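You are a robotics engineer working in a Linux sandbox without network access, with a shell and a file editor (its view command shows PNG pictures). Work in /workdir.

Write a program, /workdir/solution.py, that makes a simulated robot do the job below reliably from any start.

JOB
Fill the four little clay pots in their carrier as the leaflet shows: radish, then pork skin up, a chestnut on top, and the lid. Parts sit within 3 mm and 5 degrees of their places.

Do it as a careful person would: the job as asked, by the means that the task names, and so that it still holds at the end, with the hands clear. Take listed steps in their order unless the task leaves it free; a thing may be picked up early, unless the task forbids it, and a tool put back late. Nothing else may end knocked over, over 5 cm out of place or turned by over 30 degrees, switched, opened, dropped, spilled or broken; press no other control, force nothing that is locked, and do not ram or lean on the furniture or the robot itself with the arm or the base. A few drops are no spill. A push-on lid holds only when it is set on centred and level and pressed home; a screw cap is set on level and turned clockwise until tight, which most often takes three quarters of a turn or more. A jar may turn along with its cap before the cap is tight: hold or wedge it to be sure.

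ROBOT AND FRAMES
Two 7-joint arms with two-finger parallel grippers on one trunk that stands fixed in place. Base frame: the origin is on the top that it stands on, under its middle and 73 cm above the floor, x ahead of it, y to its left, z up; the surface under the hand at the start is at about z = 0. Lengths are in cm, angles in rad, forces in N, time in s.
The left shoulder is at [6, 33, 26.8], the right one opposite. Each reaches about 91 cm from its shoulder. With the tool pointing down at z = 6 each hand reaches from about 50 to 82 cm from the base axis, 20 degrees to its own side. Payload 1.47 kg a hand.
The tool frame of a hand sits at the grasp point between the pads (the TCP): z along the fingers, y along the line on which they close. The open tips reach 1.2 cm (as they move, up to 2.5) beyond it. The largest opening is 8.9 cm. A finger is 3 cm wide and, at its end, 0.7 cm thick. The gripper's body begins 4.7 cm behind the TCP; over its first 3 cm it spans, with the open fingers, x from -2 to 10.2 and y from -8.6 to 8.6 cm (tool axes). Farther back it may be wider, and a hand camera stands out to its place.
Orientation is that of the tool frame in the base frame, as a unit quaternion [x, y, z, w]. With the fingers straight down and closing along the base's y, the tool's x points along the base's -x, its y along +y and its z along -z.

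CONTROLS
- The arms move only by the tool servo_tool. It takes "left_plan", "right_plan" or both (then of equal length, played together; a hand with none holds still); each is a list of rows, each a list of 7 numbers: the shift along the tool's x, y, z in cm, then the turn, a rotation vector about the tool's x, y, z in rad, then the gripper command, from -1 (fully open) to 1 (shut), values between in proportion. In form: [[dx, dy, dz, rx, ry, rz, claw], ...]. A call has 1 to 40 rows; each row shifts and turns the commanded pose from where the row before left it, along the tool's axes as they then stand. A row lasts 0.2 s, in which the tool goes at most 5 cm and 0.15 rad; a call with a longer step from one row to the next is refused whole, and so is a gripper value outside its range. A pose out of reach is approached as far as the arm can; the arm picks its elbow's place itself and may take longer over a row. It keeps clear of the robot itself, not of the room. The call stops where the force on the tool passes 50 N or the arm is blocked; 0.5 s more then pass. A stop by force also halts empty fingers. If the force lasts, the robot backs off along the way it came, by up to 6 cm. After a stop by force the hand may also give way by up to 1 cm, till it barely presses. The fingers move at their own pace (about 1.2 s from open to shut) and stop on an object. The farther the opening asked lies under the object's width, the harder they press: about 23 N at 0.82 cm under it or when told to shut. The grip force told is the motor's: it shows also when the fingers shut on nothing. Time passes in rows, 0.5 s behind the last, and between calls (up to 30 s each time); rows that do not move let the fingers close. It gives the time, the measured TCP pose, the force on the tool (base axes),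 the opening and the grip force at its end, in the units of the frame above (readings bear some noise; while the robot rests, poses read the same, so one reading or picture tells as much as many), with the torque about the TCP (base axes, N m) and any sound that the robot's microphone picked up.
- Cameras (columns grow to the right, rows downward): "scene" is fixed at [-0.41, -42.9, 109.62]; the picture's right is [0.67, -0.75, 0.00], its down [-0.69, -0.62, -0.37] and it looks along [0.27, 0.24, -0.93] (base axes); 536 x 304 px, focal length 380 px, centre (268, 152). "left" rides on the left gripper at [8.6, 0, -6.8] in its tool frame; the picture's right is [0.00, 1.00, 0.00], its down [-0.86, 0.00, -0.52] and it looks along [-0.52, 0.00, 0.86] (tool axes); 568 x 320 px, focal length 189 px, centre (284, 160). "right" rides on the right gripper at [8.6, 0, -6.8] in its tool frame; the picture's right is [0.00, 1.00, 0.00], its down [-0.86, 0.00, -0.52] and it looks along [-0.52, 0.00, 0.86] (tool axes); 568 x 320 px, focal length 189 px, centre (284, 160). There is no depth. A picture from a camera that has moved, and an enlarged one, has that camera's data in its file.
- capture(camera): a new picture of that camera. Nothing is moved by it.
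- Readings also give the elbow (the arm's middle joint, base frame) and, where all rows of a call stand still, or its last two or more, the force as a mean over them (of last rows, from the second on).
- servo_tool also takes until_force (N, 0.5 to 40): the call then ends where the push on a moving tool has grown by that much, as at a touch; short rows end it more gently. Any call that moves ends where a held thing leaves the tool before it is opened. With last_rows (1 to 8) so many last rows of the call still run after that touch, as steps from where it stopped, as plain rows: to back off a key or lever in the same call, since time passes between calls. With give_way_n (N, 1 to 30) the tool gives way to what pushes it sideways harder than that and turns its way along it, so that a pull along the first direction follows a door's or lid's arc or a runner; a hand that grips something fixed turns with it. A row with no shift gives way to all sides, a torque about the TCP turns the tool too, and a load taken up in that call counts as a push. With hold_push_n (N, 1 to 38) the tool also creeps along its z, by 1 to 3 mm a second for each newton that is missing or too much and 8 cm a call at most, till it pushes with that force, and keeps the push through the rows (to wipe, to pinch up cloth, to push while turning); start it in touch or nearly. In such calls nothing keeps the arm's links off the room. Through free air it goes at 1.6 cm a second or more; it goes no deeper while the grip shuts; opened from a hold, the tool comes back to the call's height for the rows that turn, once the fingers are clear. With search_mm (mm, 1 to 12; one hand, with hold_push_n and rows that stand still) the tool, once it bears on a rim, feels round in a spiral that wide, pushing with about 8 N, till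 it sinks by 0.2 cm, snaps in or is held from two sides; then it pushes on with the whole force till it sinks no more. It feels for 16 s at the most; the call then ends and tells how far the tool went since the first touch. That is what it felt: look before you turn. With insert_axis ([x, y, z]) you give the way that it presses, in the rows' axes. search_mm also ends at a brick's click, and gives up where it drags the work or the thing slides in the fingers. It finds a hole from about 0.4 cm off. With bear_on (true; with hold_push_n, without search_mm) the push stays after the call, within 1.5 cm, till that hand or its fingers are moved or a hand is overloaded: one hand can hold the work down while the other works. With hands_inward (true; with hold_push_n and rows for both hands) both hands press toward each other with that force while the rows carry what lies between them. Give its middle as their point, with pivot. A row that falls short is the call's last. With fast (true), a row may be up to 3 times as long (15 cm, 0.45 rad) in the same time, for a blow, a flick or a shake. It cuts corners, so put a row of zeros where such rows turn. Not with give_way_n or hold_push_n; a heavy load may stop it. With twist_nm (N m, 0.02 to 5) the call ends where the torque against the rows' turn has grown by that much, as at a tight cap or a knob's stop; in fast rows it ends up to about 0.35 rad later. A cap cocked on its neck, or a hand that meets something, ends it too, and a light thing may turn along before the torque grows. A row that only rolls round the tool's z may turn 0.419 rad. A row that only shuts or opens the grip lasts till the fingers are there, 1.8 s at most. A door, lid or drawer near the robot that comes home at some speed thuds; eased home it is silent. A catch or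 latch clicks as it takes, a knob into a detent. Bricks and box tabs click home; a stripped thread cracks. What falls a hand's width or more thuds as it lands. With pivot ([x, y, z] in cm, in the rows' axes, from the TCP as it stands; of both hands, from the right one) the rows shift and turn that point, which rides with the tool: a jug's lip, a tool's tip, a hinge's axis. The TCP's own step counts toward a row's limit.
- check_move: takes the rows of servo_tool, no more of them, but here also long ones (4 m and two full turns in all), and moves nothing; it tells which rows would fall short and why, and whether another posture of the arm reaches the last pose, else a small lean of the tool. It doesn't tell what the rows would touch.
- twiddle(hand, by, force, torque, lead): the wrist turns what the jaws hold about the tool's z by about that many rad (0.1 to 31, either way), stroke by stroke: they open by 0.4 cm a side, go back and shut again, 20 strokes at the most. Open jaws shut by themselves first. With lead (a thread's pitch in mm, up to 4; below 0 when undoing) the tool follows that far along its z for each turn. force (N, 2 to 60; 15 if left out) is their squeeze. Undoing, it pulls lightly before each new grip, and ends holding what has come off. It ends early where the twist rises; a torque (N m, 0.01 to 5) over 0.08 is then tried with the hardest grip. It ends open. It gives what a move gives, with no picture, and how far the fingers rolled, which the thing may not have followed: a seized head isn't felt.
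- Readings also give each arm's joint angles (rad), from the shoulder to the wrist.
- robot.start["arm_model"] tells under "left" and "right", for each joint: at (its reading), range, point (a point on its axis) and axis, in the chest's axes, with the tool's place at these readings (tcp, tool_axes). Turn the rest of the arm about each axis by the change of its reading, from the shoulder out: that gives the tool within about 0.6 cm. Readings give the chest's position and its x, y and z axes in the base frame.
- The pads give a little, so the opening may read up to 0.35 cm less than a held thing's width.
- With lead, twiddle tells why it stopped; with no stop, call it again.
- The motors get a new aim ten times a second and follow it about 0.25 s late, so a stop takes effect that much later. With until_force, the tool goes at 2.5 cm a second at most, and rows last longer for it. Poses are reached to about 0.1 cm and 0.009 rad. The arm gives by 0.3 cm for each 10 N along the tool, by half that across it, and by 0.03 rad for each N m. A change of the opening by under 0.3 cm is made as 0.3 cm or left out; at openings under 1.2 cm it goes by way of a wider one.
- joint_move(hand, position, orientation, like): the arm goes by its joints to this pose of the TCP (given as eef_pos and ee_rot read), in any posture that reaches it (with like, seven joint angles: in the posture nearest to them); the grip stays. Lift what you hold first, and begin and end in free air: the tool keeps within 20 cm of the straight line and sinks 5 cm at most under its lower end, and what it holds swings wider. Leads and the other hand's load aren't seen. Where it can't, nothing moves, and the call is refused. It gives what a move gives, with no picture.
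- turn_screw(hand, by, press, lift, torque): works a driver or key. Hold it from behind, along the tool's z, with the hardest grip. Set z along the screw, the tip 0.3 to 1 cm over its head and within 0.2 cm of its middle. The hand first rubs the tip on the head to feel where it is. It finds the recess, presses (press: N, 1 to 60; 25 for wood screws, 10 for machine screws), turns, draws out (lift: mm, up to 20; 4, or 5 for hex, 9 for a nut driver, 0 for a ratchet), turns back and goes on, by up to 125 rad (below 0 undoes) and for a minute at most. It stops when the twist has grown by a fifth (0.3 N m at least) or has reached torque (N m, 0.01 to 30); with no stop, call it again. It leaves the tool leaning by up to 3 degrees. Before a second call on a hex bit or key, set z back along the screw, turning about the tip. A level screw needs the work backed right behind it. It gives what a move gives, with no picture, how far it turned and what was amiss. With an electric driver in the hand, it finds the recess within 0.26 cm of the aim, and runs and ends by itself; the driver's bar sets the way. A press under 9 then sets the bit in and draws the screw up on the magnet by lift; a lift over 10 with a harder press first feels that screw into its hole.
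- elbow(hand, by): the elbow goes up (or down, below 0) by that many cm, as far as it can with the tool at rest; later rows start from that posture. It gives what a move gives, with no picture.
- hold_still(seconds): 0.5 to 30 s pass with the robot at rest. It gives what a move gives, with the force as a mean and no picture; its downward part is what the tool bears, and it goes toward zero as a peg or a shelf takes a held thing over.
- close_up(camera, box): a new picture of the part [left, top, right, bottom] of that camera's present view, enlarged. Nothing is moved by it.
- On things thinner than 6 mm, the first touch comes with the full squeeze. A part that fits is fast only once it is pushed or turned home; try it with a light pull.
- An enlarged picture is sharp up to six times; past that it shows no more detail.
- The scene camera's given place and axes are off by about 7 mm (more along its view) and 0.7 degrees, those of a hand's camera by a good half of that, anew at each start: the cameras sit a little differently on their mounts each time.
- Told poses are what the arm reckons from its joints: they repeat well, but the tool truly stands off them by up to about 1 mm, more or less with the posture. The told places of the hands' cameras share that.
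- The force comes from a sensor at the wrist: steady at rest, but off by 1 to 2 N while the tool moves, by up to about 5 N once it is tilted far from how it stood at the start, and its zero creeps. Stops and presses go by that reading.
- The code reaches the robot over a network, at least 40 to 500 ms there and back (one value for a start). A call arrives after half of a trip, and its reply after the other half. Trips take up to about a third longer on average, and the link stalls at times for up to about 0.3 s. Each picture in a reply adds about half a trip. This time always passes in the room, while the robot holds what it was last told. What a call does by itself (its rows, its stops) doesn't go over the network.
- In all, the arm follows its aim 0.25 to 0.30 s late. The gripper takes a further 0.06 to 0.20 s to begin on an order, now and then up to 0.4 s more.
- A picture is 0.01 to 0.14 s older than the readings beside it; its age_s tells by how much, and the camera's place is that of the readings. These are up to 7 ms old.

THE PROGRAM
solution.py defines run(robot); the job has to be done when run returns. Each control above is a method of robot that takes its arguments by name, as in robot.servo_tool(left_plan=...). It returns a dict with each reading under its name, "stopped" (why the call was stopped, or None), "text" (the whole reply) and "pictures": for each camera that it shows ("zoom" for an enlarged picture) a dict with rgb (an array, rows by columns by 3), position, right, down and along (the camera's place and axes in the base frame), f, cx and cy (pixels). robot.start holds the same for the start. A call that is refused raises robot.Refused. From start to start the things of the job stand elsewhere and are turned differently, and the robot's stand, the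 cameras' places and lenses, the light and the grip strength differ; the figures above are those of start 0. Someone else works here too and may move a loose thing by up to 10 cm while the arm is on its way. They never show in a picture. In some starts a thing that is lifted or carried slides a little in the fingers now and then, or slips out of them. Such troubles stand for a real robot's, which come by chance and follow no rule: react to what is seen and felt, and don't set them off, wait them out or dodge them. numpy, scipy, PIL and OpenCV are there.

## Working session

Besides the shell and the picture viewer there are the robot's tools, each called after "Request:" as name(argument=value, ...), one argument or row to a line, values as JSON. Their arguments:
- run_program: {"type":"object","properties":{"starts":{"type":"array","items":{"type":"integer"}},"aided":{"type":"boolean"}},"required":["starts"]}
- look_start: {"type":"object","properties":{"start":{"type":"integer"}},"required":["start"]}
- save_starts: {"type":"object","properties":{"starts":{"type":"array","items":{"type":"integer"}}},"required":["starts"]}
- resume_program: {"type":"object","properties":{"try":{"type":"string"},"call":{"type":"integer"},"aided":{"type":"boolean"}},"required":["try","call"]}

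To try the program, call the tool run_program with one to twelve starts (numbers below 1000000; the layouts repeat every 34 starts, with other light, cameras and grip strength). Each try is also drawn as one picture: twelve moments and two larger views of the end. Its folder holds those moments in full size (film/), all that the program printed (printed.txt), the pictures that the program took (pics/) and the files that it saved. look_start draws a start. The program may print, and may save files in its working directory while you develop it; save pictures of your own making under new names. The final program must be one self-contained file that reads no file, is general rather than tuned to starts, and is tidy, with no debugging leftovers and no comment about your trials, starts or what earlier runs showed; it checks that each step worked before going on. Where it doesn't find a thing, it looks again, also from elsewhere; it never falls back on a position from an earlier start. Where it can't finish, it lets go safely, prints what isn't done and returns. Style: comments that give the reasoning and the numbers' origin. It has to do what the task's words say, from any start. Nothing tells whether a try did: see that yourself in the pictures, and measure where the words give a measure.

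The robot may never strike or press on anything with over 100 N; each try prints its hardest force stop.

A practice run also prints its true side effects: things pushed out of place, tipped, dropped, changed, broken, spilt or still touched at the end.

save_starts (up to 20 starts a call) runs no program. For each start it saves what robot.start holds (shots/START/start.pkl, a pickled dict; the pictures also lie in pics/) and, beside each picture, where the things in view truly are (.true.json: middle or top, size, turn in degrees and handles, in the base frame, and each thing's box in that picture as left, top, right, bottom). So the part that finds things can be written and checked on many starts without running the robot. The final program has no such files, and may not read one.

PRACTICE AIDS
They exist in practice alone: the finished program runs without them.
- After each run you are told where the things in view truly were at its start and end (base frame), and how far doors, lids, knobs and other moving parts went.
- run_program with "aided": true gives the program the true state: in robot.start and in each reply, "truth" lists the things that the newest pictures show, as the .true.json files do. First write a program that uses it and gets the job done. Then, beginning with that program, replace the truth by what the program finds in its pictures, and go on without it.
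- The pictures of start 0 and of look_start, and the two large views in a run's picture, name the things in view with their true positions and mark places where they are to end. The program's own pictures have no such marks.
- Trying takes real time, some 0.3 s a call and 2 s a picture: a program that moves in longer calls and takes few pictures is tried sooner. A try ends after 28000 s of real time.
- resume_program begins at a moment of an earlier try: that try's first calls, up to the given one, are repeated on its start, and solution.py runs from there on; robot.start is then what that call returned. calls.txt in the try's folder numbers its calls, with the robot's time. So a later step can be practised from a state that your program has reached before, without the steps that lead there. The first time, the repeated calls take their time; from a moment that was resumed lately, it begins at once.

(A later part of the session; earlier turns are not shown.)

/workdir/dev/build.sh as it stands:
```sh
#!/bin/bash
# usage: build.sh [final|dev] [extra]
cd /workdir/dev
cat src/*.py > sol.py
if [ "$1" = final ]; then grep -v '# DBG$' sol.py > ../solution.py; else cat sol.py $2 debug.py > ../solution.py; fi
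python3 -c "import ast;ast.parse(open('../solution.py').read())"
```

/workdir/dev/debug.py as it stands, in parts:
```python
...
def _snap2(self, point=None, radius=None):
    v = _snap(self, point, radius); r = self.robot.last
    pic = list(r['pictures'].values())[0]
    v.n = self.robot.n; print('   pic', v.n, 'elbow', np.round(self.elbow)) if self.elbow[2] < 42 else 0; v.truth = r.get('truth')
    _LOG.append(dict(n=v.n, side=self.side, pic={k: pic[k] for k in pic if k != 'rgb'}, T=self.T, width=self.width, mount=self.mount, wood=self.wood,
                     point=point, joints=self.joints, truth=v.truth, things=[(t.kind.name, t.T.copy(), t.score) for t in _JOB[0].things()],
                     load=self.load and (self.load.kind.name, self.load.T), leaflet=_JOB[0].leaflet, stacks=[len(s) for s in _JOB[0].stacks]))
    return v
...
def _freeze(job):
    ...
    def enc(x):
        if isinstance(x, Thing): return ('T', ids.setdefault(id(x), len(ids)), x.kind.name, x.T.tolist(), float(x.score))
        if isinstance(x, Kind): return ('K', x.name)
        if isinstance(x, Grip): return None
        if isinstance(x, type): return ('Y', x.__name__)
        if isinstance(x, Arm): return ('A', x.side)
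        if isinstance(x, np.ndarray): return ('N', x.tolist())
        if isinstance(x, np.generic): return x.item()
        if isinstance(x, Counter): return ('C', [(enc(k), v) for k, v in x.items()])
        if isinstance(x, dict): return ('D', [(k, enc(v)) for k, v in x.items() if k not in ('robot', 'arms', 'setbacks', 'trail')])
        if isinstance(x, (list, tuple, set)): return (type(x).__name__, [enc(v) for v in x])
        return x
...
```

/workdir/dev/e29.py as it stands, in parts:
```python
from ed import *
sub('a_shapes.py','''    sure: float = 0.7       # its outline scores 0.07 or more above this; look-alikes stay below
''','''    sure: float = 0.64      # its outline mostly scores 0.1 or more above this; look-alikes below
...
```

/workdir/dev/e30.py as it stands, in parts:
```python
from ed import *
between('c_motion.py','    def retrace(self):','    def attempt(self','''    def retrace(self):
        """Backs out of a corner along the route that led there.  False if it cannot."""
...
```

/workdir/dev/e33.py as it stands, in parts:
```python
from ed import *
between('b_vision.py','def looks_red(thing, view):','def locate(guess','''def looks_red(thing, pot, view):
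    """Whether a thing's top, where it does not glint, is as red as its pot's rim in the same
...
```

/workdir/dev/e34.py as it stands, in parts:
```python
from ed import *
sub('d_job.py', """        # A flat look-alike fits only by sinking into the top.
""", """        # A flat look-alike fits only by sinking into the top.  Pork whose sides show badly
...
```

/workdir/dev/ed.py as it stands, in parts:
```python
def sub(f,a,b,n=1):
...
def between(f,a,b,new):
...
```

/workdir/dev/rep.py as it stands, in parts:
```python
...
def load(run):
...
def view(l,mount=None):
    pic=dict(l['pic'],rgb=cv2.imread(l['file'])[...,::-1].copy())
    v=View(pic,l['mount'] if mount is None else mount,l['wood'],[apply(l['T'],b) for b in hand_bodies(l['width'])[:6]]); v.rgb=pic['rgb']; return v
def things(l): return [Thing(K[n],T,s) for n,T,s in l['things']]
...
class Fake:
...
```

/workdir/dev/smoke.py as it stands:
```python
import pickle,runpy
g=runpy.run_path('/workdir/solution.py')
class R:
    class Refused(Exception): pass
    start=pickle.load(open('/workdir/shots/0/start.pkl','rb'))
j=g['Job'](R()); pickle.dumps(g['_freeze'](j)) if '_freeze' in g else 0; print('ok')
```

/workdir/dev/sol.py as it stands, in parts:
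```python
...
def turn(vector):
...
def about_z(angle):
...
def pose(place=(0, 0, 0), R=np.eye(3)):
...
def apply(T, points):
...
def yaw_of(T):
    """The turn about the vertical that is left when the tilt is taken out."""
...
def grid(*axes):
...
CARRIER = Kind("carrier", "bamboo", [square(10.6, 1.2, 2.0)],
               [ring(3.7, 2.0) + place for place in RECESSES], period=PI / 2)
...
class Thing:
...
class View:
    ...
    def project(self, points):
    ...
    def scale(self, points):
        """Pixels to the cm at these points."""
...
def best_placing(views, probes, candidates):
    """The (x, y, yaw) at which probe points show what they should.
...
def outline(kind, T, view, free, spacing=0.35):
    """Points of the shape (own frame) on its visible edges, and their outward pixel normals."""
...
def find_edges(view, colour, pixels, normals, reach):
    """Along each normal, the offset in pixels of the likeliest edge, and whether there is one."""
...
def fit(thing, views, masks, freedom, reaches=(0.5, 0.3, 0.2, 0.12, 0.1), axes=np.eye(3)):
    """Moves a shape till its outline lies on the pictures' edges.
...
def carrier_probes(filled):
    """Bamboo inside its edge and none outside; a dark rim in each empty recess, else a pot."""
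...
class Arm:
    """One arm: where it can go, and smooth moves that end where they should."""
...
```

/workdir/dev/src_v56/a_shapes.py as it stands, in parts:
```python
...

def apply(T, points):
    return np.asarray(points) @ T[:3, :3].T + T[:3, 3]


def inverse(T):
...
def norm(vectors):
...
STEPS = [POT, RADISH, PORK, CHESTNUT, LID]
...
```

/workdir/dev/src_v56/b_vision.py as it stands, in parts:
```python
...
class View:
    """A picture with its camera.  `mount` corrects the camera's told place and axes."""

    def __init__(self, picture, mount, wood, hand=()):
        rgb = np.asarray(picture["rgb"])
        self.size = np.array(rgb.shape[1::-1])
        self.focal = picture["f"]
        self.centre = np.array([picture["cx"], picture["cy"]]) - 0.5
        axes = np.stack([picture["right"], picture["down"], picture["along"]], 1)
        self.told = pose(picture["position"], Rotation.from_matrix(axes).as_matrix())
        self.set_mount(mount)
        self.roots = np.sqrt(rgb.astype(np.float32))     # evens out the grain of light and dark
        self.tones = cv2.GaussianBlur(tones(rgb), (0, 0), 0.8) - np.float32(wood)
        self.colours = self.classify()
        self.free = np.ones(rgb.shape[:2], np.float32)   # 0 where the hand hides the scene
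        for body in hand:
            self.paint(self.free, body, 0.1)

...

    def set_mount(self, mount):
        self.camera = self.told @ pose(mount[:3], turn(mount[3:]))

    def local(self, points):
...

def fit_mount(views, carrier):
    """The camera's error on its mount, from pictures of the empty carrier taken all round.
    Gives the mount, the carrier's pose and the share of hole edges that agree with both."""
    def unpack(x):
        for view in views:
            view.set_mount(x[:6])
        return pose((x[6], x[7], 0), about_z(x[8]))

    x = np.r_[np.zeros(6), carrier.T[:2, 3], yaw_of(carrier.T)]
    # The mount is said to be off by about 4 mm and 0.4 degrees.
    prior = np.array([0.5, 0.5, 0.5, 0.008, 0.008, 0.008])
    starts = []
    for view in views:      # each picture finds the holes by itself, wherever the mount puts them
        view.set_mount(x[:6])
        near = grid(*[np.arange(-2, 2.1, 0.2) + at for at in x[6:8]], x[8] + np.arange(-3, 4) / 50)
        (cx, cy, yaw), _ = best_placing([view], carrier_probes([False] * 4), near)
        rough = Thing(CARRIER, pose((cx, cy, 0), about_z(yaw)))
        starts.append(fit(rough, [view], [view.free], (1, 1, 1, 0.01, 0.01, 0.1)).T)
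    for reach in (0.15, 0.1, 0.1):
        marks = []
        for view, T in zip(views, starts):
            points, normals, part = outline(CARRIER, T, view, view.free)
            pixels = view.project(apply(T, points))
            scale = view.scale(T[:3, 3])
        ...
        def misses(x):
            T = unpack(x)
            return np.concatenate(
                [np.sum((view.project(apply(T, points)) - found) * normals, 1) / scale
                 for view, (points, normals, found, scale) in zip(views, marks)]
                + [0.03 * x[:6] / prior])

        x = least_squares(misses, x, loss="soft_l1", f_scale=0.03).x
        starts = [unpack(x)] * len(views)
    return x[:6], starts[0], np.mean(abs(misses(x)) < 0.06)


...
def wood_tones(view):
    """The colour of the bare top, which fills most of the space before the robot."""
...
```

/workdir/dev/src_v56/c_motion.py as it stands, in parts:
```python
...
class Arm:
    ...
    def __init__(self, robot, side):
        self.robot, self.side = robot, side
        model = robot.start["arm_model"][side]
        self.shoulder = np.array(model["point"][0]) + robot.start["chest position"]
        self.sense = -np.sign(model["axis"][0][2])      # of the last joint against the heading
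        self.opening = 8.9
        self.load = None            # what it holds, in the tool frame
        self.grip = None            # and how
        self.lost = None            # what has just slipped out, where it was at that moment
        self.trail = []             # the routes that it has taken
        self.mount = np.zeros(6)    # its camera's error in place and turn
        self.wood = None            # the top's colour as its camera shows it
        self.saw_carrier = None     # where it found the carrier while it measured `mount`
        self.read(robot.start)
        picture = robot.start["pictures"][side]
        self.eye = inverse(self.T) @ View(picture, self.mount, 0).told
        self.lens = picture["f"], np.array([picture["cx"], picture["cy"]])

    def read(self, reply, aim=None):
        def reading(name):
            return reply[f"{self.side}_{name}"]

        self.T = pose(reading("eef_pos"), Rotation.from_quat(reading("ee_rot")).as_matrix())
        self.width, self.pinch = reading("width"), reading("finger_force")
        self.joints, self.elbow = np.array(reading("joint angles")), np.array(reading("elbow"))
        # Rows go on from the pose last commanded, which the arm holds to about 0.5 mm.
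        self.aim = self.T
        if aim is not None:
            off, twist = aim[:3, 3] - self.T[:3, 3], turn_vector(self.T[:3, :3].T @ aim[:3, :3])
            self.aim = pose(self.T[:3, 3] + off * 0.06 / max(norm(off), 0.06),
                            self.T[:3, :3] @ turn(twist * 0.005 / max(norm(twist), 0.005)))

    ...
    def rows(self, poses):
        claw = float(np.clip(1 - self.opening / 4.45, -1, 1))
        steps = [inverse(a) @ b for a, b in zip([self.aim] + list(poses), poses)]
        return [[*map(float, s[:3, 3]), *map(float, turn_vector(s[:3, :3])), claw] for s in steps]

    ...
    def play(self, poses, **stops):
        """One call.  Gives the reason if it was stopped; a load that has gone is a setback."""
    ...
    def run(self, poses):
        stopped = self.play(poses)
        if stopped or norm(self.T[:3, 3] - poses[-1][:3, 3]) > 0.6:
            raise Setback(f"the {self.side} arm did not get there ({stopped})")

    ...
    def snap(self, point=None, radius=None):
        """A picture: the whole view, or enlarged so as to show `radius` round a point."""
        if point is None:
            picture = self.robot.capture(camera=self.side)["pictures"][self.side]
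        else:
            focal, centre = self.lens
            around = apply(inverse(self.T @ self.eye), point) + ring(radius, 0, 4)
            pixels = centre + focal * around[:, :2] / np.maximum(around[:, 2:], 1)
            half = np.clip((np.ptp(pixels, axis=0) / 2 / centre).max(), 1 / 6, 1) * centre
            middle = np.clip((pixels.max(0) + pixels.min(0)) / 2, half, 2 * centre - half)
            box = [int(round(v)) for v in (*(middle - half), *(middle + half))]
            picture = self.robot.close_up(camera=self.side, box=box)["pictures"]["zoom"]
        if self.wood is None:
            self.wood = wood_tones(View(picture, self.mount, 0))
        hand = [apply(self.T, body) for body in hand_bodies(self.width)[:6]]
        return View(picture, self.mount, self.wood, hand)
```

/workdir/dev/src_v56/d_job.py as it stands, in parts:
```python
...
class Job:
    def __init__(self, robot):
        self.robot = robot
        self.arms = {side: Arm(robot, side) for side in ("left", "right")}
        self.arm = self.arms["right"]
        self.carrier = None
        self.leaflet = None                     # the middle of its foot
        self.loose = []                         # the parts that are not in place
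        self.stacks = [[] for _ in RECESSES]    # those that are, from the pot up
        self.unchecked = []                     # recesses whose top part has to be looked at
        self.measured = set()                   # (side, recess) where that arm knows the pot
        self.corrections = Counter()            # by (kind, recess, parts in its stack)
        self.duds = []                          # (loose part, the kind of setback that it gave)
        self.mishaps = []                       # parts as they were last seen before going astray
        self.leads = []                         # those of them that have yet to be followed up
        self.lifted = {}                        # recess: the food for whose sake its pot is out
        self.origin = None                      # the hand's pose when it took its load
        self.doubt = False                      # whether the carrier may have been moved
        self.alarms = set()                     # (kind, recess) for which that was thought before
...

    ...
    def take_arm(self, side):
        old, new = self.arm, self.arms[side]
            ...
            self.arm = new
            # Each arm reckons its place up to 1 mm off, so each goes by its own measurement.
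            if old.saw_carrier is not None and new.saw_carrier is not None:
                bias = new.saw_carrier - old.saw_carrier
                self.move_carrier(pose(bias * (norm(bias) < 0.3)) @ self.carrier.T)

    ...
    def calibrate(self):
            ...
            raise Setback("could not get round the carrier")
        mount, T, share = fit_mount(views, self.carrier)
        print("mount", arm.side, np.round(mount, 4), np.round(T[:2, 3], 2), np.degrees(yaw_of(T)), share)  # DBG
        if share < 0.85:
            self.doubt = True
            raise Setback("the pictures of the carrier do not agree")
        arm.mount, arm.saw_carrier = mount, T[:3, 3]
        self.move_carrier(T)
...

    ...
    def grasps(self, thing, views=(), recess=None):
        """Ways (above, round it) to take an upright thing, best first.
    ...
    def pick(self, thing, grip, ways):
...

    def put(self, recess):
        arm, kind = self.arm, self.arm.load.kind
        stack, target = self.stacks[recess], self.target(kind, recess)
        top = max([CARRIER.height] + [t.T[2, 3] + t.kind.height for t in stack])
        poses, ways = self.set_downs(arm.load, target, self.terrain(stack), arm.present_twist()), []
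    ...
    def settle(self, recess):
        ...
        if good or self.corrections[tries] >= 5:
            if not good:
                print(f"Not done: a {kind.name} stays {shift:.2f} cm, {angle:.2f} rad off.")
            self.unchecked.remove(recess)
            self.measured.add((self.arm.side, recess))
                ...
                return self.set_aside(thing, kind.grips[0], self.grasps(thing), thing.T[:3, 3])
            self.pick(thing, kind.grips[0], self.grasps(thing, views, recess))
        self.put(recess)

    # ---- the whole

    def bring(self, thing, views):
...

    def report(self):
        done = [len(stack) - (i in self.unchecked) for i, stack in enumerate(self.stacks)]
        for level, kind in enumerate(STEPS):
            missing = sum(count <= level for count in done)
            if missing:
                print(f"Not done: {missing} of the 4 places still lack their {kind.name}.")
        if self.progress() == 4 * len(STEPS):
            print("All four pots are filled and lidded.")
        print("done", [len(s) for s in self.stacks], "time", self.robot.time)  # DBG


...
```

```bash
cd /workdir/dev; cat > t56.py <<'EOF'
from rep import *
np.set_printoptions(suppress=True,linewidth=200)
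def getdata(run,side,nmax=60):
    L=[l for l in load(run) if l['side']==side and l['point'] is not None and sum(l['stacks'])==0 and abs(l['point'][2]-2)<1e-6][:nmax]
    out=[]
    for l in L:
        v=view(l,np.zeros(6)); car=things(l)[0]
        x=np.r_[car.T[:2,3],yaw_of(car.T)]
        near = grid(*[np.arange(-2, 2.1, 0.2) + at for at in x[:2]], x[2] + np.arange(-3, 4) / 50)
        (cx, cy, yaw), _ = best_placing([v], carrier_probes([False] * 4), near)
        t=fit(Thing(CARRIER, pose((cx, cy, 0), about_z(yaw))), [v], [v.free], (1, 1, 1, 0.03, 0.03, 0.1))
        points, normals, part = outline(CARRIER, t.T, v, v.free)
        pixels = v.project(apply(t.T, points)); scale = v.scale(t.T[:3, 3])
        offsets, ok = find_edges(v, "bamboo", pixels, normals, max(0.12 * scale, 2)); ok &= part > 0
        out.append(dict(told=v.told,f=v.focal,c=v.centre,pts=points[ok],nrm=normals[ok],edges=(pixels + offsets[:, None] * normals)[ok],scale=scale,joints=l['joints'],T=l['T'],n=l['n'],x=x,s=t.score))
    return out
def axes_of(model,chest,q):
    M=np.eye(4); out=[]
    for p,a,q0,qq in zip(model['point'],model['axis'],model['at'],q):
        p=np.array(p)+chest; a=np.array(a)
        out.append((apply(M,p),M[:3,:3]@a))
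        R=turn(a*(qq-q0)); M=M@pose(p-R@p,R)
    return out,apply(M,np.array(model['tcp'])+chest)
def solve(D,S,side,extra,jp=0.003):
    for d in D: d['ax'],tcp=axes_of(S['arm_model'][side],np.array(S['chest position']),d['joints'])
    prior=np.array([0.5,0.5,0.5,0.008,0.008,0.008])
    def parts(x):
        T=pose((x[6],x[7],0),about_z(x[8])); res=[]
        for d in D:
            E=np.eye(4)
            if 'j' in extra:
                for (p,a),e in zip(d['ax'],x[9:16]): R=turn(a*e); E=E@pose(p-R@p,R)
            C=E@d['told']@pose(x[:3],turn(x[3:6])); q=(apply(T,d['pts'])-C[:3,3])@C[:3,:3]; u=q[:,:2]/q[:,2:]
            if 'k' in extra: u=u*(1+x[16]+x[17]*(u**2).sum(1,keepdims=True))
            res.append(np.sum((d['c']+d['f']*u-d['edges'])*d['nrm'],1)/d['scale'])
        return res
    x=np.r_[np.zeros(6),D[0]['x'],np.zeros(9)]
    x=least_squares(lambda x:np.concatenate(parts(x)+[0.03*x[:6]/prior,0.03*x[9:16]/jp,x[16:]]),x,loss='soft_l1',f_scale=0.03).x
    r=parts(x); print(extra or '-',np.round(x[:9],3),'j(mrad)',np.round(x[9:16]*1e3,1),np.round(x[16:],4),'share %.3f'%np.mean(abs(np.concatenate(r))<0.06),'rms',np.round([np.sqrt(np.median(a**2))*1.48 for a in r[:12]],2))
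    return x
if __name__=='__main__':
    S=pickle.load(open('../runs/062_start5125/start.pkl','rb'))
    D=getdata('62.5125','right',24); pickle.dump(D,open('t56.pkl','wb'))
    for d in D[:18]: print(d['n'],np.round(d['joints'],2),np.round(d['T'][:3,3],1),'%.2f'%d['s'])
    for e in ('','k','j','jk'): solve(D,S,'right',e)
    print('first six')
    for e in ('','j'): solve(D[:6],S,'right',e)
    print('second six')
    for e in ('','j'): solve(D[6:12],S,'right',e)
    print('left'); D=getdata('62.5125','left')
    for e in ('','j'): solve(D,S,'left',e)
    S=pickle.load(open('../runs/062_start5130/start.pkl','rb'))
    for side in ('left','right'):
        D=getdata('62.5130',side)
        for e in ('','j'): solve(D,S,side,e)
EOF
python3 t56.py
```

```text
54 [-0.67 -0.63  1.26  2.42  0.7   1.06  0.77] [36.  -8.7 15.3] 0.91
58 [-0.02 -0.36  0.56  2.59  0.25  0.87  0.18] [ 35.6 -14.7  14.9] 0.91
61 [ 0.42 -0.56  0.26  2.76  0.17  0.94 -1.44] [ 28.6 -15.   15.4] 0.90
64 [ 0.43 -0.12  0.42  2.2   0.06  1.05 -1.15] [33.8 -0.2 21.4] 0.85
67 [ 0.4  -0.4   0.49  2.37  0.21  1.13 -0.4 ] [27.4 -3.2 23.2] 0.89
70 [-0.03 -0.79  0.52  2.65  0.38  1.24  0.86] [ 29.  -17.7  21.4] 0.91
84 [ 0.56 -0.68  0.04  2.66  0.03  1.16  1.2 ] [ 28.7 -17.2  21.5] 0.92
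87 [ 0.81 -0.36  0.11  2.39  0.05  1.12  0.7 ] [27.7 -3.8 23.3] 0.91
90 [ 0.94 -0.11 -0.05  2.2  -0.01  1.06 -1.09] [33.1  0.3 21.5] 0.85
93 [ 0.88 -0.55 -0.19  2.76 -0.12  0.92 -1.2 ] [ 28.3 -14.5  15.3] 0.90
96 [ 0.71 -0.3  -0.12  2.59 -0.04  0.86 -0.56] [ 34.7 -13.4  15. ] 0.87
99 [ 0.52 -0.18  0.18  2.46  0.04  0.86  1.27] [35.6 -8.  15.3] 0.90
111 [ 0.53 -0.68  0.07  2.67  0.05  1.15  1.18] [ 28.8 -17.1  21.4] 0.92
114 [ 0.8  -0.36  0.12  2.39  0.05  1.12  0.7 ] [27.7 -3.8 23.3] 0.90
117 [ 0.94 -0.11 -0.05  2.21 -0.01  1.05 -1.1 ] [33.2  0.4 21.5] 0.86
120 [ 0.87 -0.55 -0.18  2.76 -0.11  0.92 -1.2 ] [ 28.2 -14.5  15.4] 0.90
123 [ 0.7  -0.3  -0.1   2.59 -0.04  0.86 -0.56] [ 34.7 -13.4  15. ] 0.88
126 [ 0.51 -0.17  0.19  2.45  0.04  0.87  1.27] [35.6 -8.  15.4] 0.90
- [  0.042  -0.548   0.207  -0.      0.01   -0.016  31.632 -10.645  -1.533] j(mrad) [0. 0. 0. 0. 0. 0. 0.] [0. 0.] share 0.668 rms [0.22 0.08 0.08 0.07 0.09 0.23 0.07 0.02 0.03 0.07 0.06 0.1 ]
k [  0.036  -0.535   0.286   0.      0.011  -0.016  31.634 -10.649  -1.533] j(mrad) [-0.  0.  0. -0.  0.  0.  0.] [-0.0041  0.002 ] share 0.670 rms [0.22 0.08 0.08 0.07 0.09 0.23 0.07 0.02 0.02 0.07 0.06 0.1 ]
j [  0.205  -0.471   0.161  -0.001   0.004  -0.016  31.65  -10.821  -1.535] j(mrad) [-0.  -2.1  2.9  5.5 -6.1 -4.2  3.9] [0. 0.] share 0.979 rms [0.02 0.02 0.02 0.02 0.02 0.02 0.02 0.03 0.02 0.03 0.03 0.03]
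jk [  0.206  -0.467   0.141  -0.      0.004  -0.015  31.653 -10.823  -1.535] j(mrad) [-0.  -2.1  2.8  5.5 -6.1 -4.1  3.8] [0.0006 0.0011] share 0.979 rms [0.02 0.02 0.02 0.02 0.02 0.01 0.02 0.03 0.02 0.03 0.03 0.03]
first six
- [  0.122  -0.529   0.224   0.002   0.009  -0.015  31.649 -10.537  -1.533] j(mrad) [0. 0. 0. 0. 0. 0. 0.] [0. 0.] share 0.759 rms [0.06 0.12 0.03 0.05 0.02 0.06]
j [  0.252  -0.503   0.199  -0.002   0.001  -0.013  31.684 -10.791  -1.534] j(mrad) [-0.  -2.1  3.1  4.7 -6.1 -4.5  0.1] [0. 0.] share 0.983 rms [0.02 0.02 0.02 0.02 0.02 0.01]
second six
- [  0.036  -0.528   0.199   0.      0.01   -0.015  31.641 -10.671  -1.534] j(mrad) [0. 0. 0. 0. 0. 0. 0.] [0. 0.] share 0.770 rms [0.09 0.03 0.04 0.06 0.05 0.07]
j [  0.263  -0.484   0.187  -0.001   0.001  -0.01   31.663 -10.835  -1.536] j(mrad) [ 0.  -4.2  2.7  6.9 -6.3 -4.7 -1.6] [0. 0.] share 0.982 rms [0.01 0.01 0.02 0.02 0.03 0.02]
left
- [ -0.273  -0.112  -1.321  -0.006  -0.004  -0.001  31.679 -10.928  -1.535] j(mrad) [0. 0. 0. 0. 0. 0. 0.] [0. 0.] share 0.978 rms [0.01 0.02 0.02 0.02 0.02 0.02]
j [ -0.3    -0.125  -1.305  -0.006  -0.002  -0.003  31.696 -10.906  -1.535] j(mrad) [-0.  -1.   0.3  0.5 -1.   0.3 -1.6] [0. 0.] share 0.977 rms [0.01 0.02 0.02 0.02 0.02 0.02]
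- [-0.146 -0.31  -0.446  0.005 -0.005  0.002 28.344 -4.31  -1.631] j(mrad) [0. 0. 0. 0. 0. 0. 0.] [0. 0.] share 0.980 rms [0.02 0.02 0.03 0.03 0.03 0.02]
j [-0.191 -0.384 -0.335  0.004 -0.003 -0.001 28.408 -4.356 -1.629] j(mrad) [ 0.  -1.4 -0.5 -2.3 -0.   2.2 -1.8] [0. 0.] share 0.980 rms [0.02 0.02 0.02 0.02 0.03 0.02]
- [ 0.288 -0.057  0.234 -0.003 -0.003 -0.011 28.449 -4.303 -1.631] j(mrad) [0. 0. 0. 0. 0. 0. 0.] [0. 0.] share 0.982 rms [0.03 0.03 0.02 0.02 0.02 0.02]
j [ 0.272 -0.081  0.328 -0.002 -0.003 -0.009 28.511 -4.301 -1.632] j(mrad) [ 0.  -2.6 -0.9 -0.7 -0.1  1.3 -1.1] [0. 0.] share 0.989 rms [0.02 0.02 0.02 0.02 0.02 0.02]
```

```bash
cd /workdir/dev; cat > e35.py <<'EOF'
from ed import *
sub('a_shapes.py', '''def apply(T, points):''', '''def motion(x):
    """The pose for three shifts and a turn vector."""
    return pose(x[:3], turn(x[3:]))


def apply(T, points):''')
sub('b_vision.py', '''    """A picture with its camera.  `mount` corrects the camera's told place and axes."""

    def __init__(self, picture, mount, wood, hand=()):
''', '''    """A picture with its camera.  `errors` and `levers` are the arm's when it was taken."""

    def __init__(self, picture, errors, levers, wood=0, hand=()):
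''')
sub('b_vision.py', '''        self.set_mount(mount)
        self.roots''', '''        self.levers = levers
        self.correct(errors)
        self.roots''')
sub('b_vision.py', '''    def set_mount(self, mount):
        self.camera = self.told @ pose(mount[:3], turn(mount[3:]))
''', '''    def correct(self, errors):
        self.camera = motion(self.levers @ errors[6:]) @ self.told @ motion(errors[:6])
''')
between('b_vision.py', 'def fit_mount(views, carrier):', '''        (cx, cy, yaw), _ = best_placing([view]''', '''def fit_errors(views, carrier, joint_error):
    """An arm's errors, from pictures of the empty carrier taken all round.  Gives them, the
    carrier's pose and the share of hole edges that agree with both."""
    # The camera is said to be off by about 4 mm and 0.4 degrees on its mount.
    expected = np.repeat((0.5, 0.008, joint_error), (3, 3, 7))

    def unpack(x):
        for view in views:
            view.correct(x[3:] * expected)
        return pose((x[0], x[1], 0), about_z(x[2]))

    x = np.r_[carrier.T[:2, 3], yaw_of(carrier.T), np.zeros(len(expected))]
    unpack(x)
    starts = []
    for view in views:      # each picture finds the holes by itself, wherever the errors put them
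        near = grid(*[np.arange(-2, 2.1, 0.2) + at for at in x[:2]], x[2] + np.arange(-3, 4) / 50)
''')
sub('b_vision.py', "+ [0.03 * x[:6] / prior])", "+ [0.03 * x[3:]])")
sub('b_vision.py', "    return x[:6], starts[0], np.mean", "    return x[3:] * expected, starts[0], np.mean")

sub('c_motion.py', '''        model = robot.start["arm_model"][side]
        self.shoulder = np.array(model["point"][0]) + robot.start["chest position"]
''', '''        model = robot.start["arm_model"][side]
        points = np.array(model["point"]) + robot.start["chest position"]
        self.chain = list(zip(points, np.array(model["axis"]), model["at"]))
        self.shoulder = points[0]
''')
sub('c_motion.py', '''        self.mount = np.zeros(6)    # its camera's error in place and turn
''', '''        self.errors = np.zeros(13)  # of its camera's place and turn, and of its 7 joints' readings
        self.error = np.eye(4)      # what those of the joints add to the TCP's told place and axes
''')
sub('c_motion.py', "while it measured `mount`", "while it measured `errors`")
sub('c_motion.py', "View(picture, self.mount, 0).told", "View(picture, self.errors, self.levers()).told")
between('c_motion.py', '    def read(self, reply, aim=None):', '''            off, twist = aim[:3, 3]''', '''    def levers(self):
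        """For each joint, a column: the shift and turn of the hand's frame for each rad."""
        T, columns = np.eye(4), []
        for (point, axis, at), angle in zip(self.chain, self.joints):
            columns.append(np.r_[np.cross(apply(T, point), T[:3, :3] @ axis), T[:3, :3] @ axis])
            R = turn(axis * (angle - at))
            T = T @ pose(point - R @ point, R)
        return np.array(columns).T

    def as_told(self, T):
        """A true pose as the arm, in its present posture, would tell it."""
        return pose(T[:3, 3] - self.error[:3, 3], self.error[:3, :3].T @ T[:3, :3])

    def as_true(self, T):
        return pose(T[:3, 3] + self.error[:3, 3], self.error[:3, :3] @ T[:3, :3])

    def read(self, reply, aim=None):
        def reading(name):
            return reply[f"{self.side}_{name}"]

        told = pose(reading("eef_pos"), Rotation.from_quat(reading("ee_rot")).as_matrix())
        self.width, self.pinch = reading("width"), reading("finger_force")
        self.joints, self.elbow = np.array(reading("joint angles")), np.array(reading("elbow"))
        commanded = None if aim is None else self.as_told(aim)
        correction = motion(self.levers() @ self.errors[6:])
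        self.T = correction @ told
        self.error = pose((self.T - told)[:3, 3], correction[:3, :3])
        # Rows go on from the pose last commanded, which the arm holds to about 0.5 mm.
        self.aim = self.T
        if commanded is not None:
            aim = self.as_true(commanded)
''')
sub('c_motion.py', '''        steps = [inverse(a) @ b for a, b in zip([self.aim] + list(poses), poses)]
        return [[*map''', '''        poses = [self.as_told(T) for T in [self.aim, *poses]]
        steps = [inverse(a) @ b for a, b in zip(poses, poses[1:])]
        return [[*map''')
sub('c_motion.py', '''        stopped = self.play(poses)
        if stopped or norm(self.T[:3, 3] - poses[-1][:3, 3]) > 0.6:
''', '''        error, goal = self.error, poses[-1]
        stopped = self.play(poses)
        drift = norm((self.error - error)[:3, 3])       # the joints' errors work out differently
        if not stopped and drift > 0.08 and norm((self.T - goal)[:3, 3]) < drift + 0.6:
            stopped = self.play([goal])
        if stopped or norm((self.T - goal)[:3, 3]) > 0.6:
''')
sub('c_motion.py', "wood_tones(View(picture, self.mount, 0))", "wood_tones(View(picture, self.errors, self.levers()))")
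sub('c_motion.py', "return View(picture, self.mount, self.wood, hand)", "return View(picture, self.errors, self.levers(), self.wood, hand)")

sub('d_job.py', '''        mount, T, share = fit_mount(views, self.carrier)
        print("mount", arm.side, np.round(mount, 4), np.round(T[:2, 3], 2), np.degrees(yaw_of(T)), share)  # DBG
''', '''        # The joints' errors are mostly too small to be measured so.  They are only fitted
        # where the camera's mount alone does not explain the pictures.
        for joint_error in (0, 0.003):
            errors, T, share = fit_errors(views, self.carrier, joint_error)
            print("mount", arm.side, np.round(errors[:3], 2), np.round(errors[3:] * 1e3).astype(int), np.round(T[:2, 3], 2), "%.1f %.3f" % (np.degrees(yaw_of(T)), share))  # DBG
            if share > 0.95:
                break
''')
sub('d_job.py', "arm.mount, arm.saw_carrier = mount, T[:3, 3]", "arm.errors, arm.saw_carrier = errors, T[:3, 3]")
sub('d_job.py', '''            # Each arm reckons its place up to 1 mm off, so each goes by its own measurement.
''', '''            # The arms reckon a place a few mm apart at most, so each goes by its own measurement.
''')
sub('d_job.py', "(norm(bias) < 0.3)", "(norm(bias) < 0.5)")
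sub('d_job.py', '''    def put(self, recess):
        arm, kind = self.arm, self.arm.load.kind
        stack, target = self.stacks[recess], self.target(kind, recess)
''', '''    def put(self, recess, allowance=(0, 0, 0)):
        arm, kind = self.arm, self.arm.load.kind
        stack, target = self.stacks[recess], pose(allowance) @ self.target(kind, recess)
''')
sub('d_job.py', '''            self.pick(thing, kind.grips[0], self.grasps(thing, views, recess))
        self.put(recess)
''', '''            self.pick(thing, kind.grips[0], self.grasps(thing, views, recess))
        # A small miss that has come twice in a row is the arm's own: it aims off by as much.
        miss = (thing.T - target)[:3, 3] * (1, 1, 0)
        self.put(recess, -miss * (self.corrections[tries] % 2 == 0 and norm(miss) < 0.5))
''')
sub('d_job.py', '''            if not good:
                print(f"Not done: a {kind.name} stays {shift:.2f} cm, {angle:.2f} rad off.")
''', '''            self.flaws[kind, recess] = not good
''')
sub('d_job.py', '''        self.duds = []                          # (loose''', '''        self.flaws = {}                         # (kind, recess): whether corrections were in vain
        self.duds = []                          # (loose''')
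between('d_job.py', '    def report(self):', '''        print("done", [len(s)''', '''    def report(self):
        done = [len(stack) - (i in self.unchecked) for i, stack in enumerate(self.stacks)]
        faults = [f"the {kind.name} in place {i + 1} is "
                  + ("missing or unchecked" if count <= level else "not seated as it should be")
                  for i, count in enumerate(done) for level, kind in enumerate(STEPS)
                  if count <= level or self.flaws.get((kind, i))]
        print(f"Not done: {'; '.join(faults)}." if faults else "All four pots are filled and lidded.")
''')
EOF
PYTHONPATH=. python3 e35.py; sed -i 's/mount=self.mount,/errors=self.errors, levers=self.levers(),/' debug.py; sed -i "s/'setbacks', 'trail')/'setbacks', 'trail', 'chain', 'flaws')/" debug.py; cat ed.py; ./build.sh dev; python3 smoke.py; awk 'length>100 && !/# DBG$/' src/*.py; grep -n "mount" src/*.py; diff <(cat src_v56/*.py) <(cat src/*.py) | grep -c '^[<>]'; sed -n '/^def fit_errors/,/^def carrier_probes/p' src/b_vision.py; sed -n '/def read(self/,/The wrist lies/p' src/c_motion.py
```

```text
def sub(f,a,b,n=1):
    f='/workdir/dev/src/'+f; s=open(f).read(); assert a in s,(f,a); open(f,'w').write(s.replace(a,b) if n==0 else s.replace(a,b,n))
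def between(f,a,b,new):
    f='/workdir/dev/src/'+f; s=open(f).read(); i=s.index(a); j=s.index(b,i) if b else len(s); open(f,'w').write(s[:i]+new+s[j:])
ok
        print(f"Not done: {'; '.join(faults)}." if faults else "All four pots are filled and lidded.")
src/b_vision.py:445:    # The camera is said to be off by about 4 mm and 0.4 degrees on its mount.
src/d_job.py:358:        # where the camera's mount alone does not explain the pictures.
src/d_job.py:361:            print("mount", arm.side, np.round(errors[:3], 2), np.round(errors[3:] * 1e3).astype(int), np.round(T[:2, 3], 2), "%.1f %.3f" % (np.degrees(yaw_of(T)), share))  # DBG
130
def fit_errors(views, carrier, joint_error):
    """An arm's errors, from pictures of the empty carrier taken all round.  Gives them, the
    carrier's pose and the share of hole edges that agree with both."""
    # The camera is said to be off by about 4 mm and 0.4 degrees on its mount.
    expected = np.repeat((0.5, 0.008, joint_error), (3, 3, 7))

    def unpack(x):
        for view in views:
            view.correct(x[3:] * expected)
        return pose((x[0], x[1], 0), about_z(x[2]))

    x = np.r_[carrier.T[:2, 3], yaw_of(carrier.T), np.zeros(len(expected))]
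    unpack(x)
    starts = []
    for view in views:      # each picture finds the holes by itself, wherever the errors put them
        near = grid(*[np.arange(-2, 2.1, 0.2) + at for at in x[:2]], x[2] + np.arange(-3, 4) / 50)
        (cx, cy, yaw), _ = best_placing([view], carrier_probes([False] * 4), near)
        rough = Thing(CARRIER, pose((cx, cy, 0), about_z(yaw)))
        starts.append(fit(rough, [view], [view.free], (1, 1, 1, 0.01, 0.01, 0.1)).T)
    for reach in (0.15, 0.1, 0.1):
        marks = []
        for view, T in zip(views, starts):
            points, normals, part = outline(CARRIER, T, view, view.free)
            pixels = view.project(apply(T, points))
            scale = view.scale(T[:3, 3])
            offsets, ok = find_edges(view, "bamboo", pixels, normals, max(reach * scale, 2))
            ok &= part > 0
            edges = pixels + offsets[:, None] * normals
            marks.append((points[ok], normals[ok], edges[ok], scale))

        def misses(x):
            T = unpack(x)
            return np.concatenate(
                [np.sum((view.project(apply(T, points)) - found) * normals, 1) / scale
                 for view, (points, normals, found, scale) in zip(views, marks)]
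                + [0.03 * x[3:]])

        x = least_squares(misses, x, loss="soft_l1", f_scale=0.03).x
        starts = [unpack(x)] * len(views)
    return x[3:] * expected, starts[0], np.mean(abs(misses(x)) < 0.06)


def carrier_probes(filled):
    def read(self, reply, aim=None):
        def reading(name):
            return reply[f"{self.side}_{name}"]

        told = pose(reading("eef_pos"), Rotation.from_quat(reading("ee_rot")).as_matrix())
        self.width, self.pinch = reading("width"), reading("finger_force")
        self.joints, self.elbow = np.array(reading("joint angles")), np.array(reading("elbow"))
        commanded = None if aim is None else self.as_told(aim)
        correction = motion(self.levers() @ self.errors[6:])
        self.T = correction @ told
        self.error = pose((self.T - told)[:3, 3], correction[:3, :3])
        # Rows go on from the pose last commanded, which the arm holds to about 0.5 mm.
        self.aim = self.T
        if commanded is not None:
            aim = self.as_true(commanded)
            off, twist = aim[:3, 3] - self.T[:3, 3], turn_vector(self.T[:3, :3].T @ aim[:3, :3])
            self.aim = pose(self.T[:3, 3] + off * 0.06 / max(norm(off), 0.06),
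                            self.T[:3, :3] @ turn(twist * 0.005 / max(norm(twist), 0.005)))

    # The wrist lies 24.7 behind the TCP, and the forearm ends 7.6 beside it.  Upper arm and
```

```bash
cd /workdir/dev; cat > e36.py <<'EOF'
from ed import *
sub('d_job.py', '''        print(f"Not done: {'; '.join(faults)}." if faults else "All four pots are filled and lidded.")
''', '''        for fault in faults:
            print(f"Not done: {fault}.")
        if not faults:
            print("All four pots are filled and lidded.")
''')
EOF
PYTHONPATH=. python3 e36.py; ./build.sh dev; python3 smoke.py; awk 'length>100 && !/# DBG$/' src/*.py
python3 - <<'EOF'
s=open('rep.py').read()
s=s.replace("v=View(pic,l['mount'] if mount is None else mount,l['wood'],","v=View(pic,l['errors'] if 'errors' in l else np.r_[l['mount'],np.zeros(7)],l.get('levers',np.zeros((6,7))),l['wood'],")
open('rep.py','w').write(s)
EOF
cat > t57.py <<'EOF'
from rep import *
import time
np.set_printoptions(suppress=True,linewidth=200)
R=Fake(5125); S=pickle.load(open('../runs/062_start5125/start.pkl','rb')); R.start.update(S)
arm=Arm(R,'right')
L=[l for l in load('62.5125') if l['side']=='right' and l['point'] is not None and abs(l['point'][2]-2)<1e-6]
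for l in L: arm.joints=l['joints']; l['levers']=arm.levers()
E=[]
for k in (0,6,12):
    for je in (0,0.003):
        t=time.time(); e,T,sh=fit_errors([view(l) for l in L[k:k+6]],things(L[k])[0],je); print(np.round(e[:3],2),np.round(e[3:]*1e3,1),np.round(T[:2,3],2),'%.3f'%sh,'%.1fs'%(time.time()-t))
    E.append(e)
# over the postures of a whole job
L2=[l for l in load('62.5130') if l['side']=='right']
D=[]
for l in L2:
    arm.joints=l['joints']; D.append([((motion(arm.levers()@e[6:])@l['T'])-l['T'])[:3,3] for e in E])
D=np.array(D); print('tcp error',np.round(np.percentile(D[:,0],(0,10,50,90,100),axis=0),2)); print('between fits',np.round(np.percentile(D[:,0]-D[:,1],(0,50,100),axis=0),2))
EOF
python3 t57.py
```

```text
ok
[ 0.16 -0.56  0.22] [  1.1   7.6 -15.3   0.    0.    0.    0.    0.    0.    0. ] [ 31.65 -10.53] 0.786 0.5s
[ 0.24 -0.5   0.2 ] [ -1.5   2.  -14.1  -0.1  -2.1   3.1   4.7  -6.1  -4.5   1.5] [ 31.69 -10.79] 0.981 0.5s
[ 0.03 -0.54  0.19] [  0.1  10.4 -15.2   0.    0.    0.    0.    0.    0.    0. ] [ 31.64 -10.67] 0.767 0.4s
[ 0.25 -0.49  0.19] [ -1.    1.2 -10.5  -0.8  -4.2   2.7   6.9  -6.3  -4.7  -0.6] [ 31.68 -10.86] 0.980 0.5s
[ 0.02 -0.53  0.21] [  0.5  10.8 -17.4   0.    0.    0.    0.    0.    0.    0. ] [ 31.62 -10.66] 0.761 0.5s
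[ 0.2  -0.48  0.13] [ -1.9   3.4 -15.2   0.2  -2.1   5.2   6.8  -5.2  -5.5   0.2] [ 31.57 -10.76] 0.978 0.5s
tcp error [[-0.22 -0.24 -0.26]
 [-0.15 -0.15 -0.2 ]
 [-0.05 -0.02 -0.08]
 [ 0.05  0.08 -0.04]
 [ 0.19  0.21  0.1 ]]
between fits [[-0.07 -0.11 -0.04]
 [ 0.03  0.07  0.02]
 [ 0.12  0.17  0.17]]
```

```bash
cd /workdir/dev; cat > exp_joint.py <<'EOF'

_fe = fit_errors
def fit_errors(views, carrier, joint_error):
    e, T, share = _fe(views, carrier, joint_error)
    if joint_error == 0: print("plain share %.3f" % share); share = min(share, 0.9)
    return e, T, share
EOF
./build.sh dev exp_joint.py; python3 smoke.py
```

```text
ok
```

Request:
run_program(
  starts=[5125,121,7005,7006],
)

```text
start 5125: the program ran to its end; ended at 1384 s after 846 calls; force stops 0; side effects: none; picture: runs/063_start5125/film.png
truly, at the start (base frame, cm): bamboo carrier middle [31.7, -10.8, 1.0], turned -88.0 degrees; little clay pot middle [24.0, 9.5, 3.1], turned -27.0 degrees; radish round middle [48.0, 23.3, 1.3], turned -90.0 degrees; braised pork square middle [49.1, -8.1, 1.8], turned -87.0 degrees; glazed chestnut middle [19.2, -53.1, 1.4], turned -86.0 degrees; little clay lid middle [24.9, -28.6, 1.9], turned -75.0 degrees; little clay pot middle [8.6, 13.0, 3.1], turned 41.0 degrees; radish round middle [48.0, 16.1, 1.3], turned -90.0 degrees; braised pork square middle [49.0, -14.7, 1.8], turned -97.0 degrees; glazed chestnut middle [25.1, -52.8, 1.4], turned -36.0 degrees; little clay lid middle [20.9, -42.1, 1.9], turned -95.0 degrees; little clay pot middle [36.4, 7.6, 3.1], turned 3.0 degrees; radish round middle [48.0, 8.9, 1.3], turned -90.0 degrees; braised pork square middle [48.9, -21.3, 1.8], turned -89.0 degrees; glazed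 chestnut middle [31.1, -52.3, 1.4], turned 14.0 degrees; little clay lid middle [38.7, -32.4, 1.9], turned -85.0 degrees
truly, at the end (base frame, cm): bamboo carrier middle [31.7, -10.8, 1.0], turned -88.0 degrees; little clay pot middle [37.0, -15.9, 4.1], turned -88.0 degrees; radish round middle [36.5, -5.5, 2.4], turned -126.0 degrees; braised pork square middle [26.6, -16.3, 4.4], turned -88.0 degrees; little clay lid middle [36.7, -5.5, 8.5], turned -30.0 degrees; little clay pot middle [36.6, -5.5, 4.1], turned 93.0 degrees; radish round middle [26.3, -5.9, 2.4], turned -128.0 degrees; braised pork square middle [26.3, -5.8, 4.4], turned -87.0 degrees; little clay lid middle [37.0, -15.9, 8.5], turned -23.0 degrees; little clay pot middle [26.7, -16.3, 4.1], turned 92.0 degrees; radish round middle [37.0, -15.9, 2.4], turned -115.0 degrees; braised pork square middle [36.6, -5.4, 4.4], turned -88.0 degrees; little clay lid middle [26.2, -5.8, 8.5], turned -32.0 degrees; little clay pot middle [26.3, -5.9, 4.1], turned -88.0 degrees; radish round middle [26.6, -16.3, 2.4], turned -123.0 degrees; little clay lid middle [26.6, -16.4, 8.5], turned -78.0 degrees
done [5, 5, 5, 5] time 1384.2 | real 1781 s

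start 121: the program ran to its end; ended at 1672 s after 1077 calls; force stops 0; side effects: none; picture: runs/063_start121/film.png
truly, at the start (base frame, cm): bamboo carrier middle [31.0, -10.0, 1.0], turned -85.0 degrees; radish round middle [48.0, 23.3, 1.3], turned -90.0 degrees; braised pork square middle [48.2, -13.7, 1.8], turned -88.0 degrees; glazed chestnut middle [25.9, -49.6, 1.4], turned -90.0 degrees; little clay lid middle [21.0, -28.7, 1.9], turned -101.0 degrees; radish round middle [48.0, 16.1, 1.3], turned -90.0 degrees; braised pork square middle [48.0, -20.3, 1.8], turned -98.0 degrees; glazed chestnut middle [31.9, -49.7, 1.4], turned -40.0 degrees; little clay lid middle [18.2, -39.3, 1.9], turned -93.0 degrees; little clay pot middle [34.5, 8.5, 3.1], turned 6.0 degrees; radish round middle [48.0, 8.9, 1.3], turned -90.0 degrees; braised pork square middle [47.8, -26.9, 1.8], turned -90.0 degrees; glazed chestnut middle [37.9, -49.6, 1.4], turned 10.0 degrees; little clay lid middle [31.9, -28.7, 1.9], turned -78.0 degrees; little clay pot middle [32.5, 24.9, 3.1], turned 15.0 degrees; radish round middle [48.0, 1.7, 1.3], turned -90.0 degrees
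truly, at the end (base frame, cm): bamboo carrier middle [31.0, -10.0, 1.0], turned -85.0 degrees; little clay pot middle [35.8, -4.4, 4.1], turned 95.0 degrees; radish round middle [35.6, -4.4, 2.4], turned -128.0 degrees; braised pork square middle [25.3, -5.2, 4.4], turned -86.0 degrees; little clay pot middle [25.4, -5.1, 4.1], turned -86.0 degrees; radish round middle [36.5, -14.7, 2.4], turned -126.0 degrees; braised pork square middle [26.2, -15.7, 4.4], turned -84.0 degrees; little clay lid middle [36.6, -14.6, 8.5], turned -35.0 degrees; little clay pot middle [26.2, -15.6, 4.1], turned 95.0 degrees; radish round middle [25.4, -5.2, 2.4], turned -120.0 degrees; little clay pot middle [36.6, -14.7, 4.1], turned -86.0 degrees; radish round middle [26.2, -15.6, 2.4], turned -123.0 degrees; little clay lid middle [26.2, -15.6, 8.5], turned -179.0 degrees
done [5, 5, 5, 5] time 1671.5 | real 2217 s

start 7005: the program ran to its end; ended at 2081 s after 1389 calls; force stops 0; side effects: none; picture: runs/063_start7005/film.png
truly, at the start (base frame, cm): bamboo carrier middle [28.2, -9.5, 1.0], turned -93.0 degrees; little clay pot middle [25.3, 8.7, 3.1], turned -9.0 degrees; radish round middle [48.0, 23.3, 1.3], turned -90.0 degrees; braised pork square middle [47.2, -11.0, 1.8], turned -85.0 degrees; glazed chestnut middle [23.9, -53.5, 1.4], turned -91.0 degrees; little clay lid middle [20.6, -27.7, 1.9], turned -87.0 degrees; radish round middle [48.0, 16.1, 1.3], turned -90.0 degrees; braised pork square middle [47.3, -17.6, 1.8], turned -95.0 degrees; glazed chestnut middle [29.8, -53.7, 1.4], turned -41.0 degrees; little clay lid middle [25.2, -40.0, 1.9], turned -11.0 degrees; little clay pot middle [37.2, 9.3, 3.1], turned -1.0 degrees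; radish round middle [48.0, 8.9, 1.3], turned -90.0 degrees; braised pork square middle [47.4, -24.2, 1.8], turned -87.0 degrees; glazed chestnut middle [35.8, -53.7, 1.4], turned 9.0 degrees; little clay lid middle [36.9, -27.0, 1.9], turned -87.0 degrees; little clay pot middle [37.3, 20.0, 3.1], turned 11.0 degrees
truly, at the end (base frame, cm): bamboo carrier middle [31.1, -12.3, 1.0], turned -96.0 degrees; little clay pot middle [35.7, -18.0, 4.1], turned -96.0 degrees; radish round middle [48.0, 23.3, 1.3], turned -90.0 degrees; braised pork square middle [47.2, -11.0, 1.8], turned -85.0 degrees; glazed chestnut middle [23.9, -53.5, 1.4], turned -91.0 degrees; little clay lid middle [20.6, -27.7, 1.9], turned -87.0 degrees; little clay pot middle [36.8, -7.8, 4.1], turned -90.0 degrees; radish round middle [48.0, 16.1, 1.3], turned -90.0 degrees; braised pork square middle [47.3, -17.6, 1.8], turned -95.0 degrees; glazed chestnut middle [29.8, -53.7, 1.4], turned -41.0 degrees; little clay lid middle [25.2, -40.0, 1.9], turned -11.0 degrees; little clay pot middle [25.4, -17.0, 4.1], turned -98.0 degrees; radish round middle [48.0, 8.9, 1.3], turned -90.0 degrees; braised pork square middle [47.4, -24.2, 1.8], turned -87.0 degrees; glazed chestnut middle [35.8, -53.7, 1.4], turned 9.0 degrees; little clay lid middle [36.9, -27.6, 1.9], turned -88.0 degrees
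done [0, 0, 0, 0] time 2081.3 | real 2595 s

start 7006: the program ran to its end; ended at 1241 s after 852 calls; force stops 0; side effects: none; picture: runs/063_start7006/film.png
truly, at the start (base frame, cm): bamboo carrier middle [30.8, -21.0, 1.0], turned -95.0 degrees; little clay pot middle [18.8, -1.4, 3.1], turned 20.0 degrees; radish round middle [48.0, 13.3, 1.3], turned -90.0 degrees; braised pork square middle [49.3, -19.6, 1.8], turned -86.0 degrees; glazed chestnut middle [25.9, -59.6, 1.4], turned -90.0 degrees; little clay lid middle [21.5, -41.3, 1.9], turned -95.0 degrees; little clay pot middle [12.5, 16.5, 3.1], turned 138.0 degrees; radish round middle [48.0, 6.1, 1.3], turned -90.0 degrees; braised pork square middle [49.3, -26.2, 1.8], turned -96.0 degrees; glazed chestnut middle [31.9, -59.7, 1.4], turned -40.0 degrees; little clay lid middle [34.8, -69.2, 1.9], turned -16.0 degrees; little clay pot middle [33.6, -2.3, 3.1], turned -6.0 degrees; radish round middle [48.0, -1.1, 1.3], turned -90.0 degrees; braised pork square middle [49.3, -32.8, 1.8], turned -88.0 degrees; glazed chestnut middle [37.8, -59.6, 1.4], turned 10.0 degrees; little clay lid middle [36.5, -38.4, 1.9], turned -89.0 degrees
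truly, at the end (base frame, cm): bamboo carrier middle [30.8, -21.0, 1.0], turned -95.0 degrees; little clay pot middle [35.6, -26.7, 4.1], turned 85.0 degrees; radish round middle [36.5, -16.3, 2.4], turned -126.0 degrees; braised pork square middle [25.3, -25.7, 4.4], turned -95.0 degrees; little clay pot middle [26.3, -15.3, 4.1], turned 84.0 degrees; little clay lid middle [35.6, -26.7, 8.5], turned 47.0 degrees; little clay pot middle [25.2, -25.7, 4.1], turned -95.0 degrees; radish round middle [25.1, -25.7, 2.4], turned -121.0 degrees; little clay pot middle [36.5, -16.2, 4.1], turned 85.0 degrees; radish round middle [35.5, -26.7, 2.4], turned -117.0 degrees; little clay lid middle [25.2, -25.8, 8.5], turned 47.0 degrees
done [5, 5, 5, 5] time 1240.7 | real 1670 s
```

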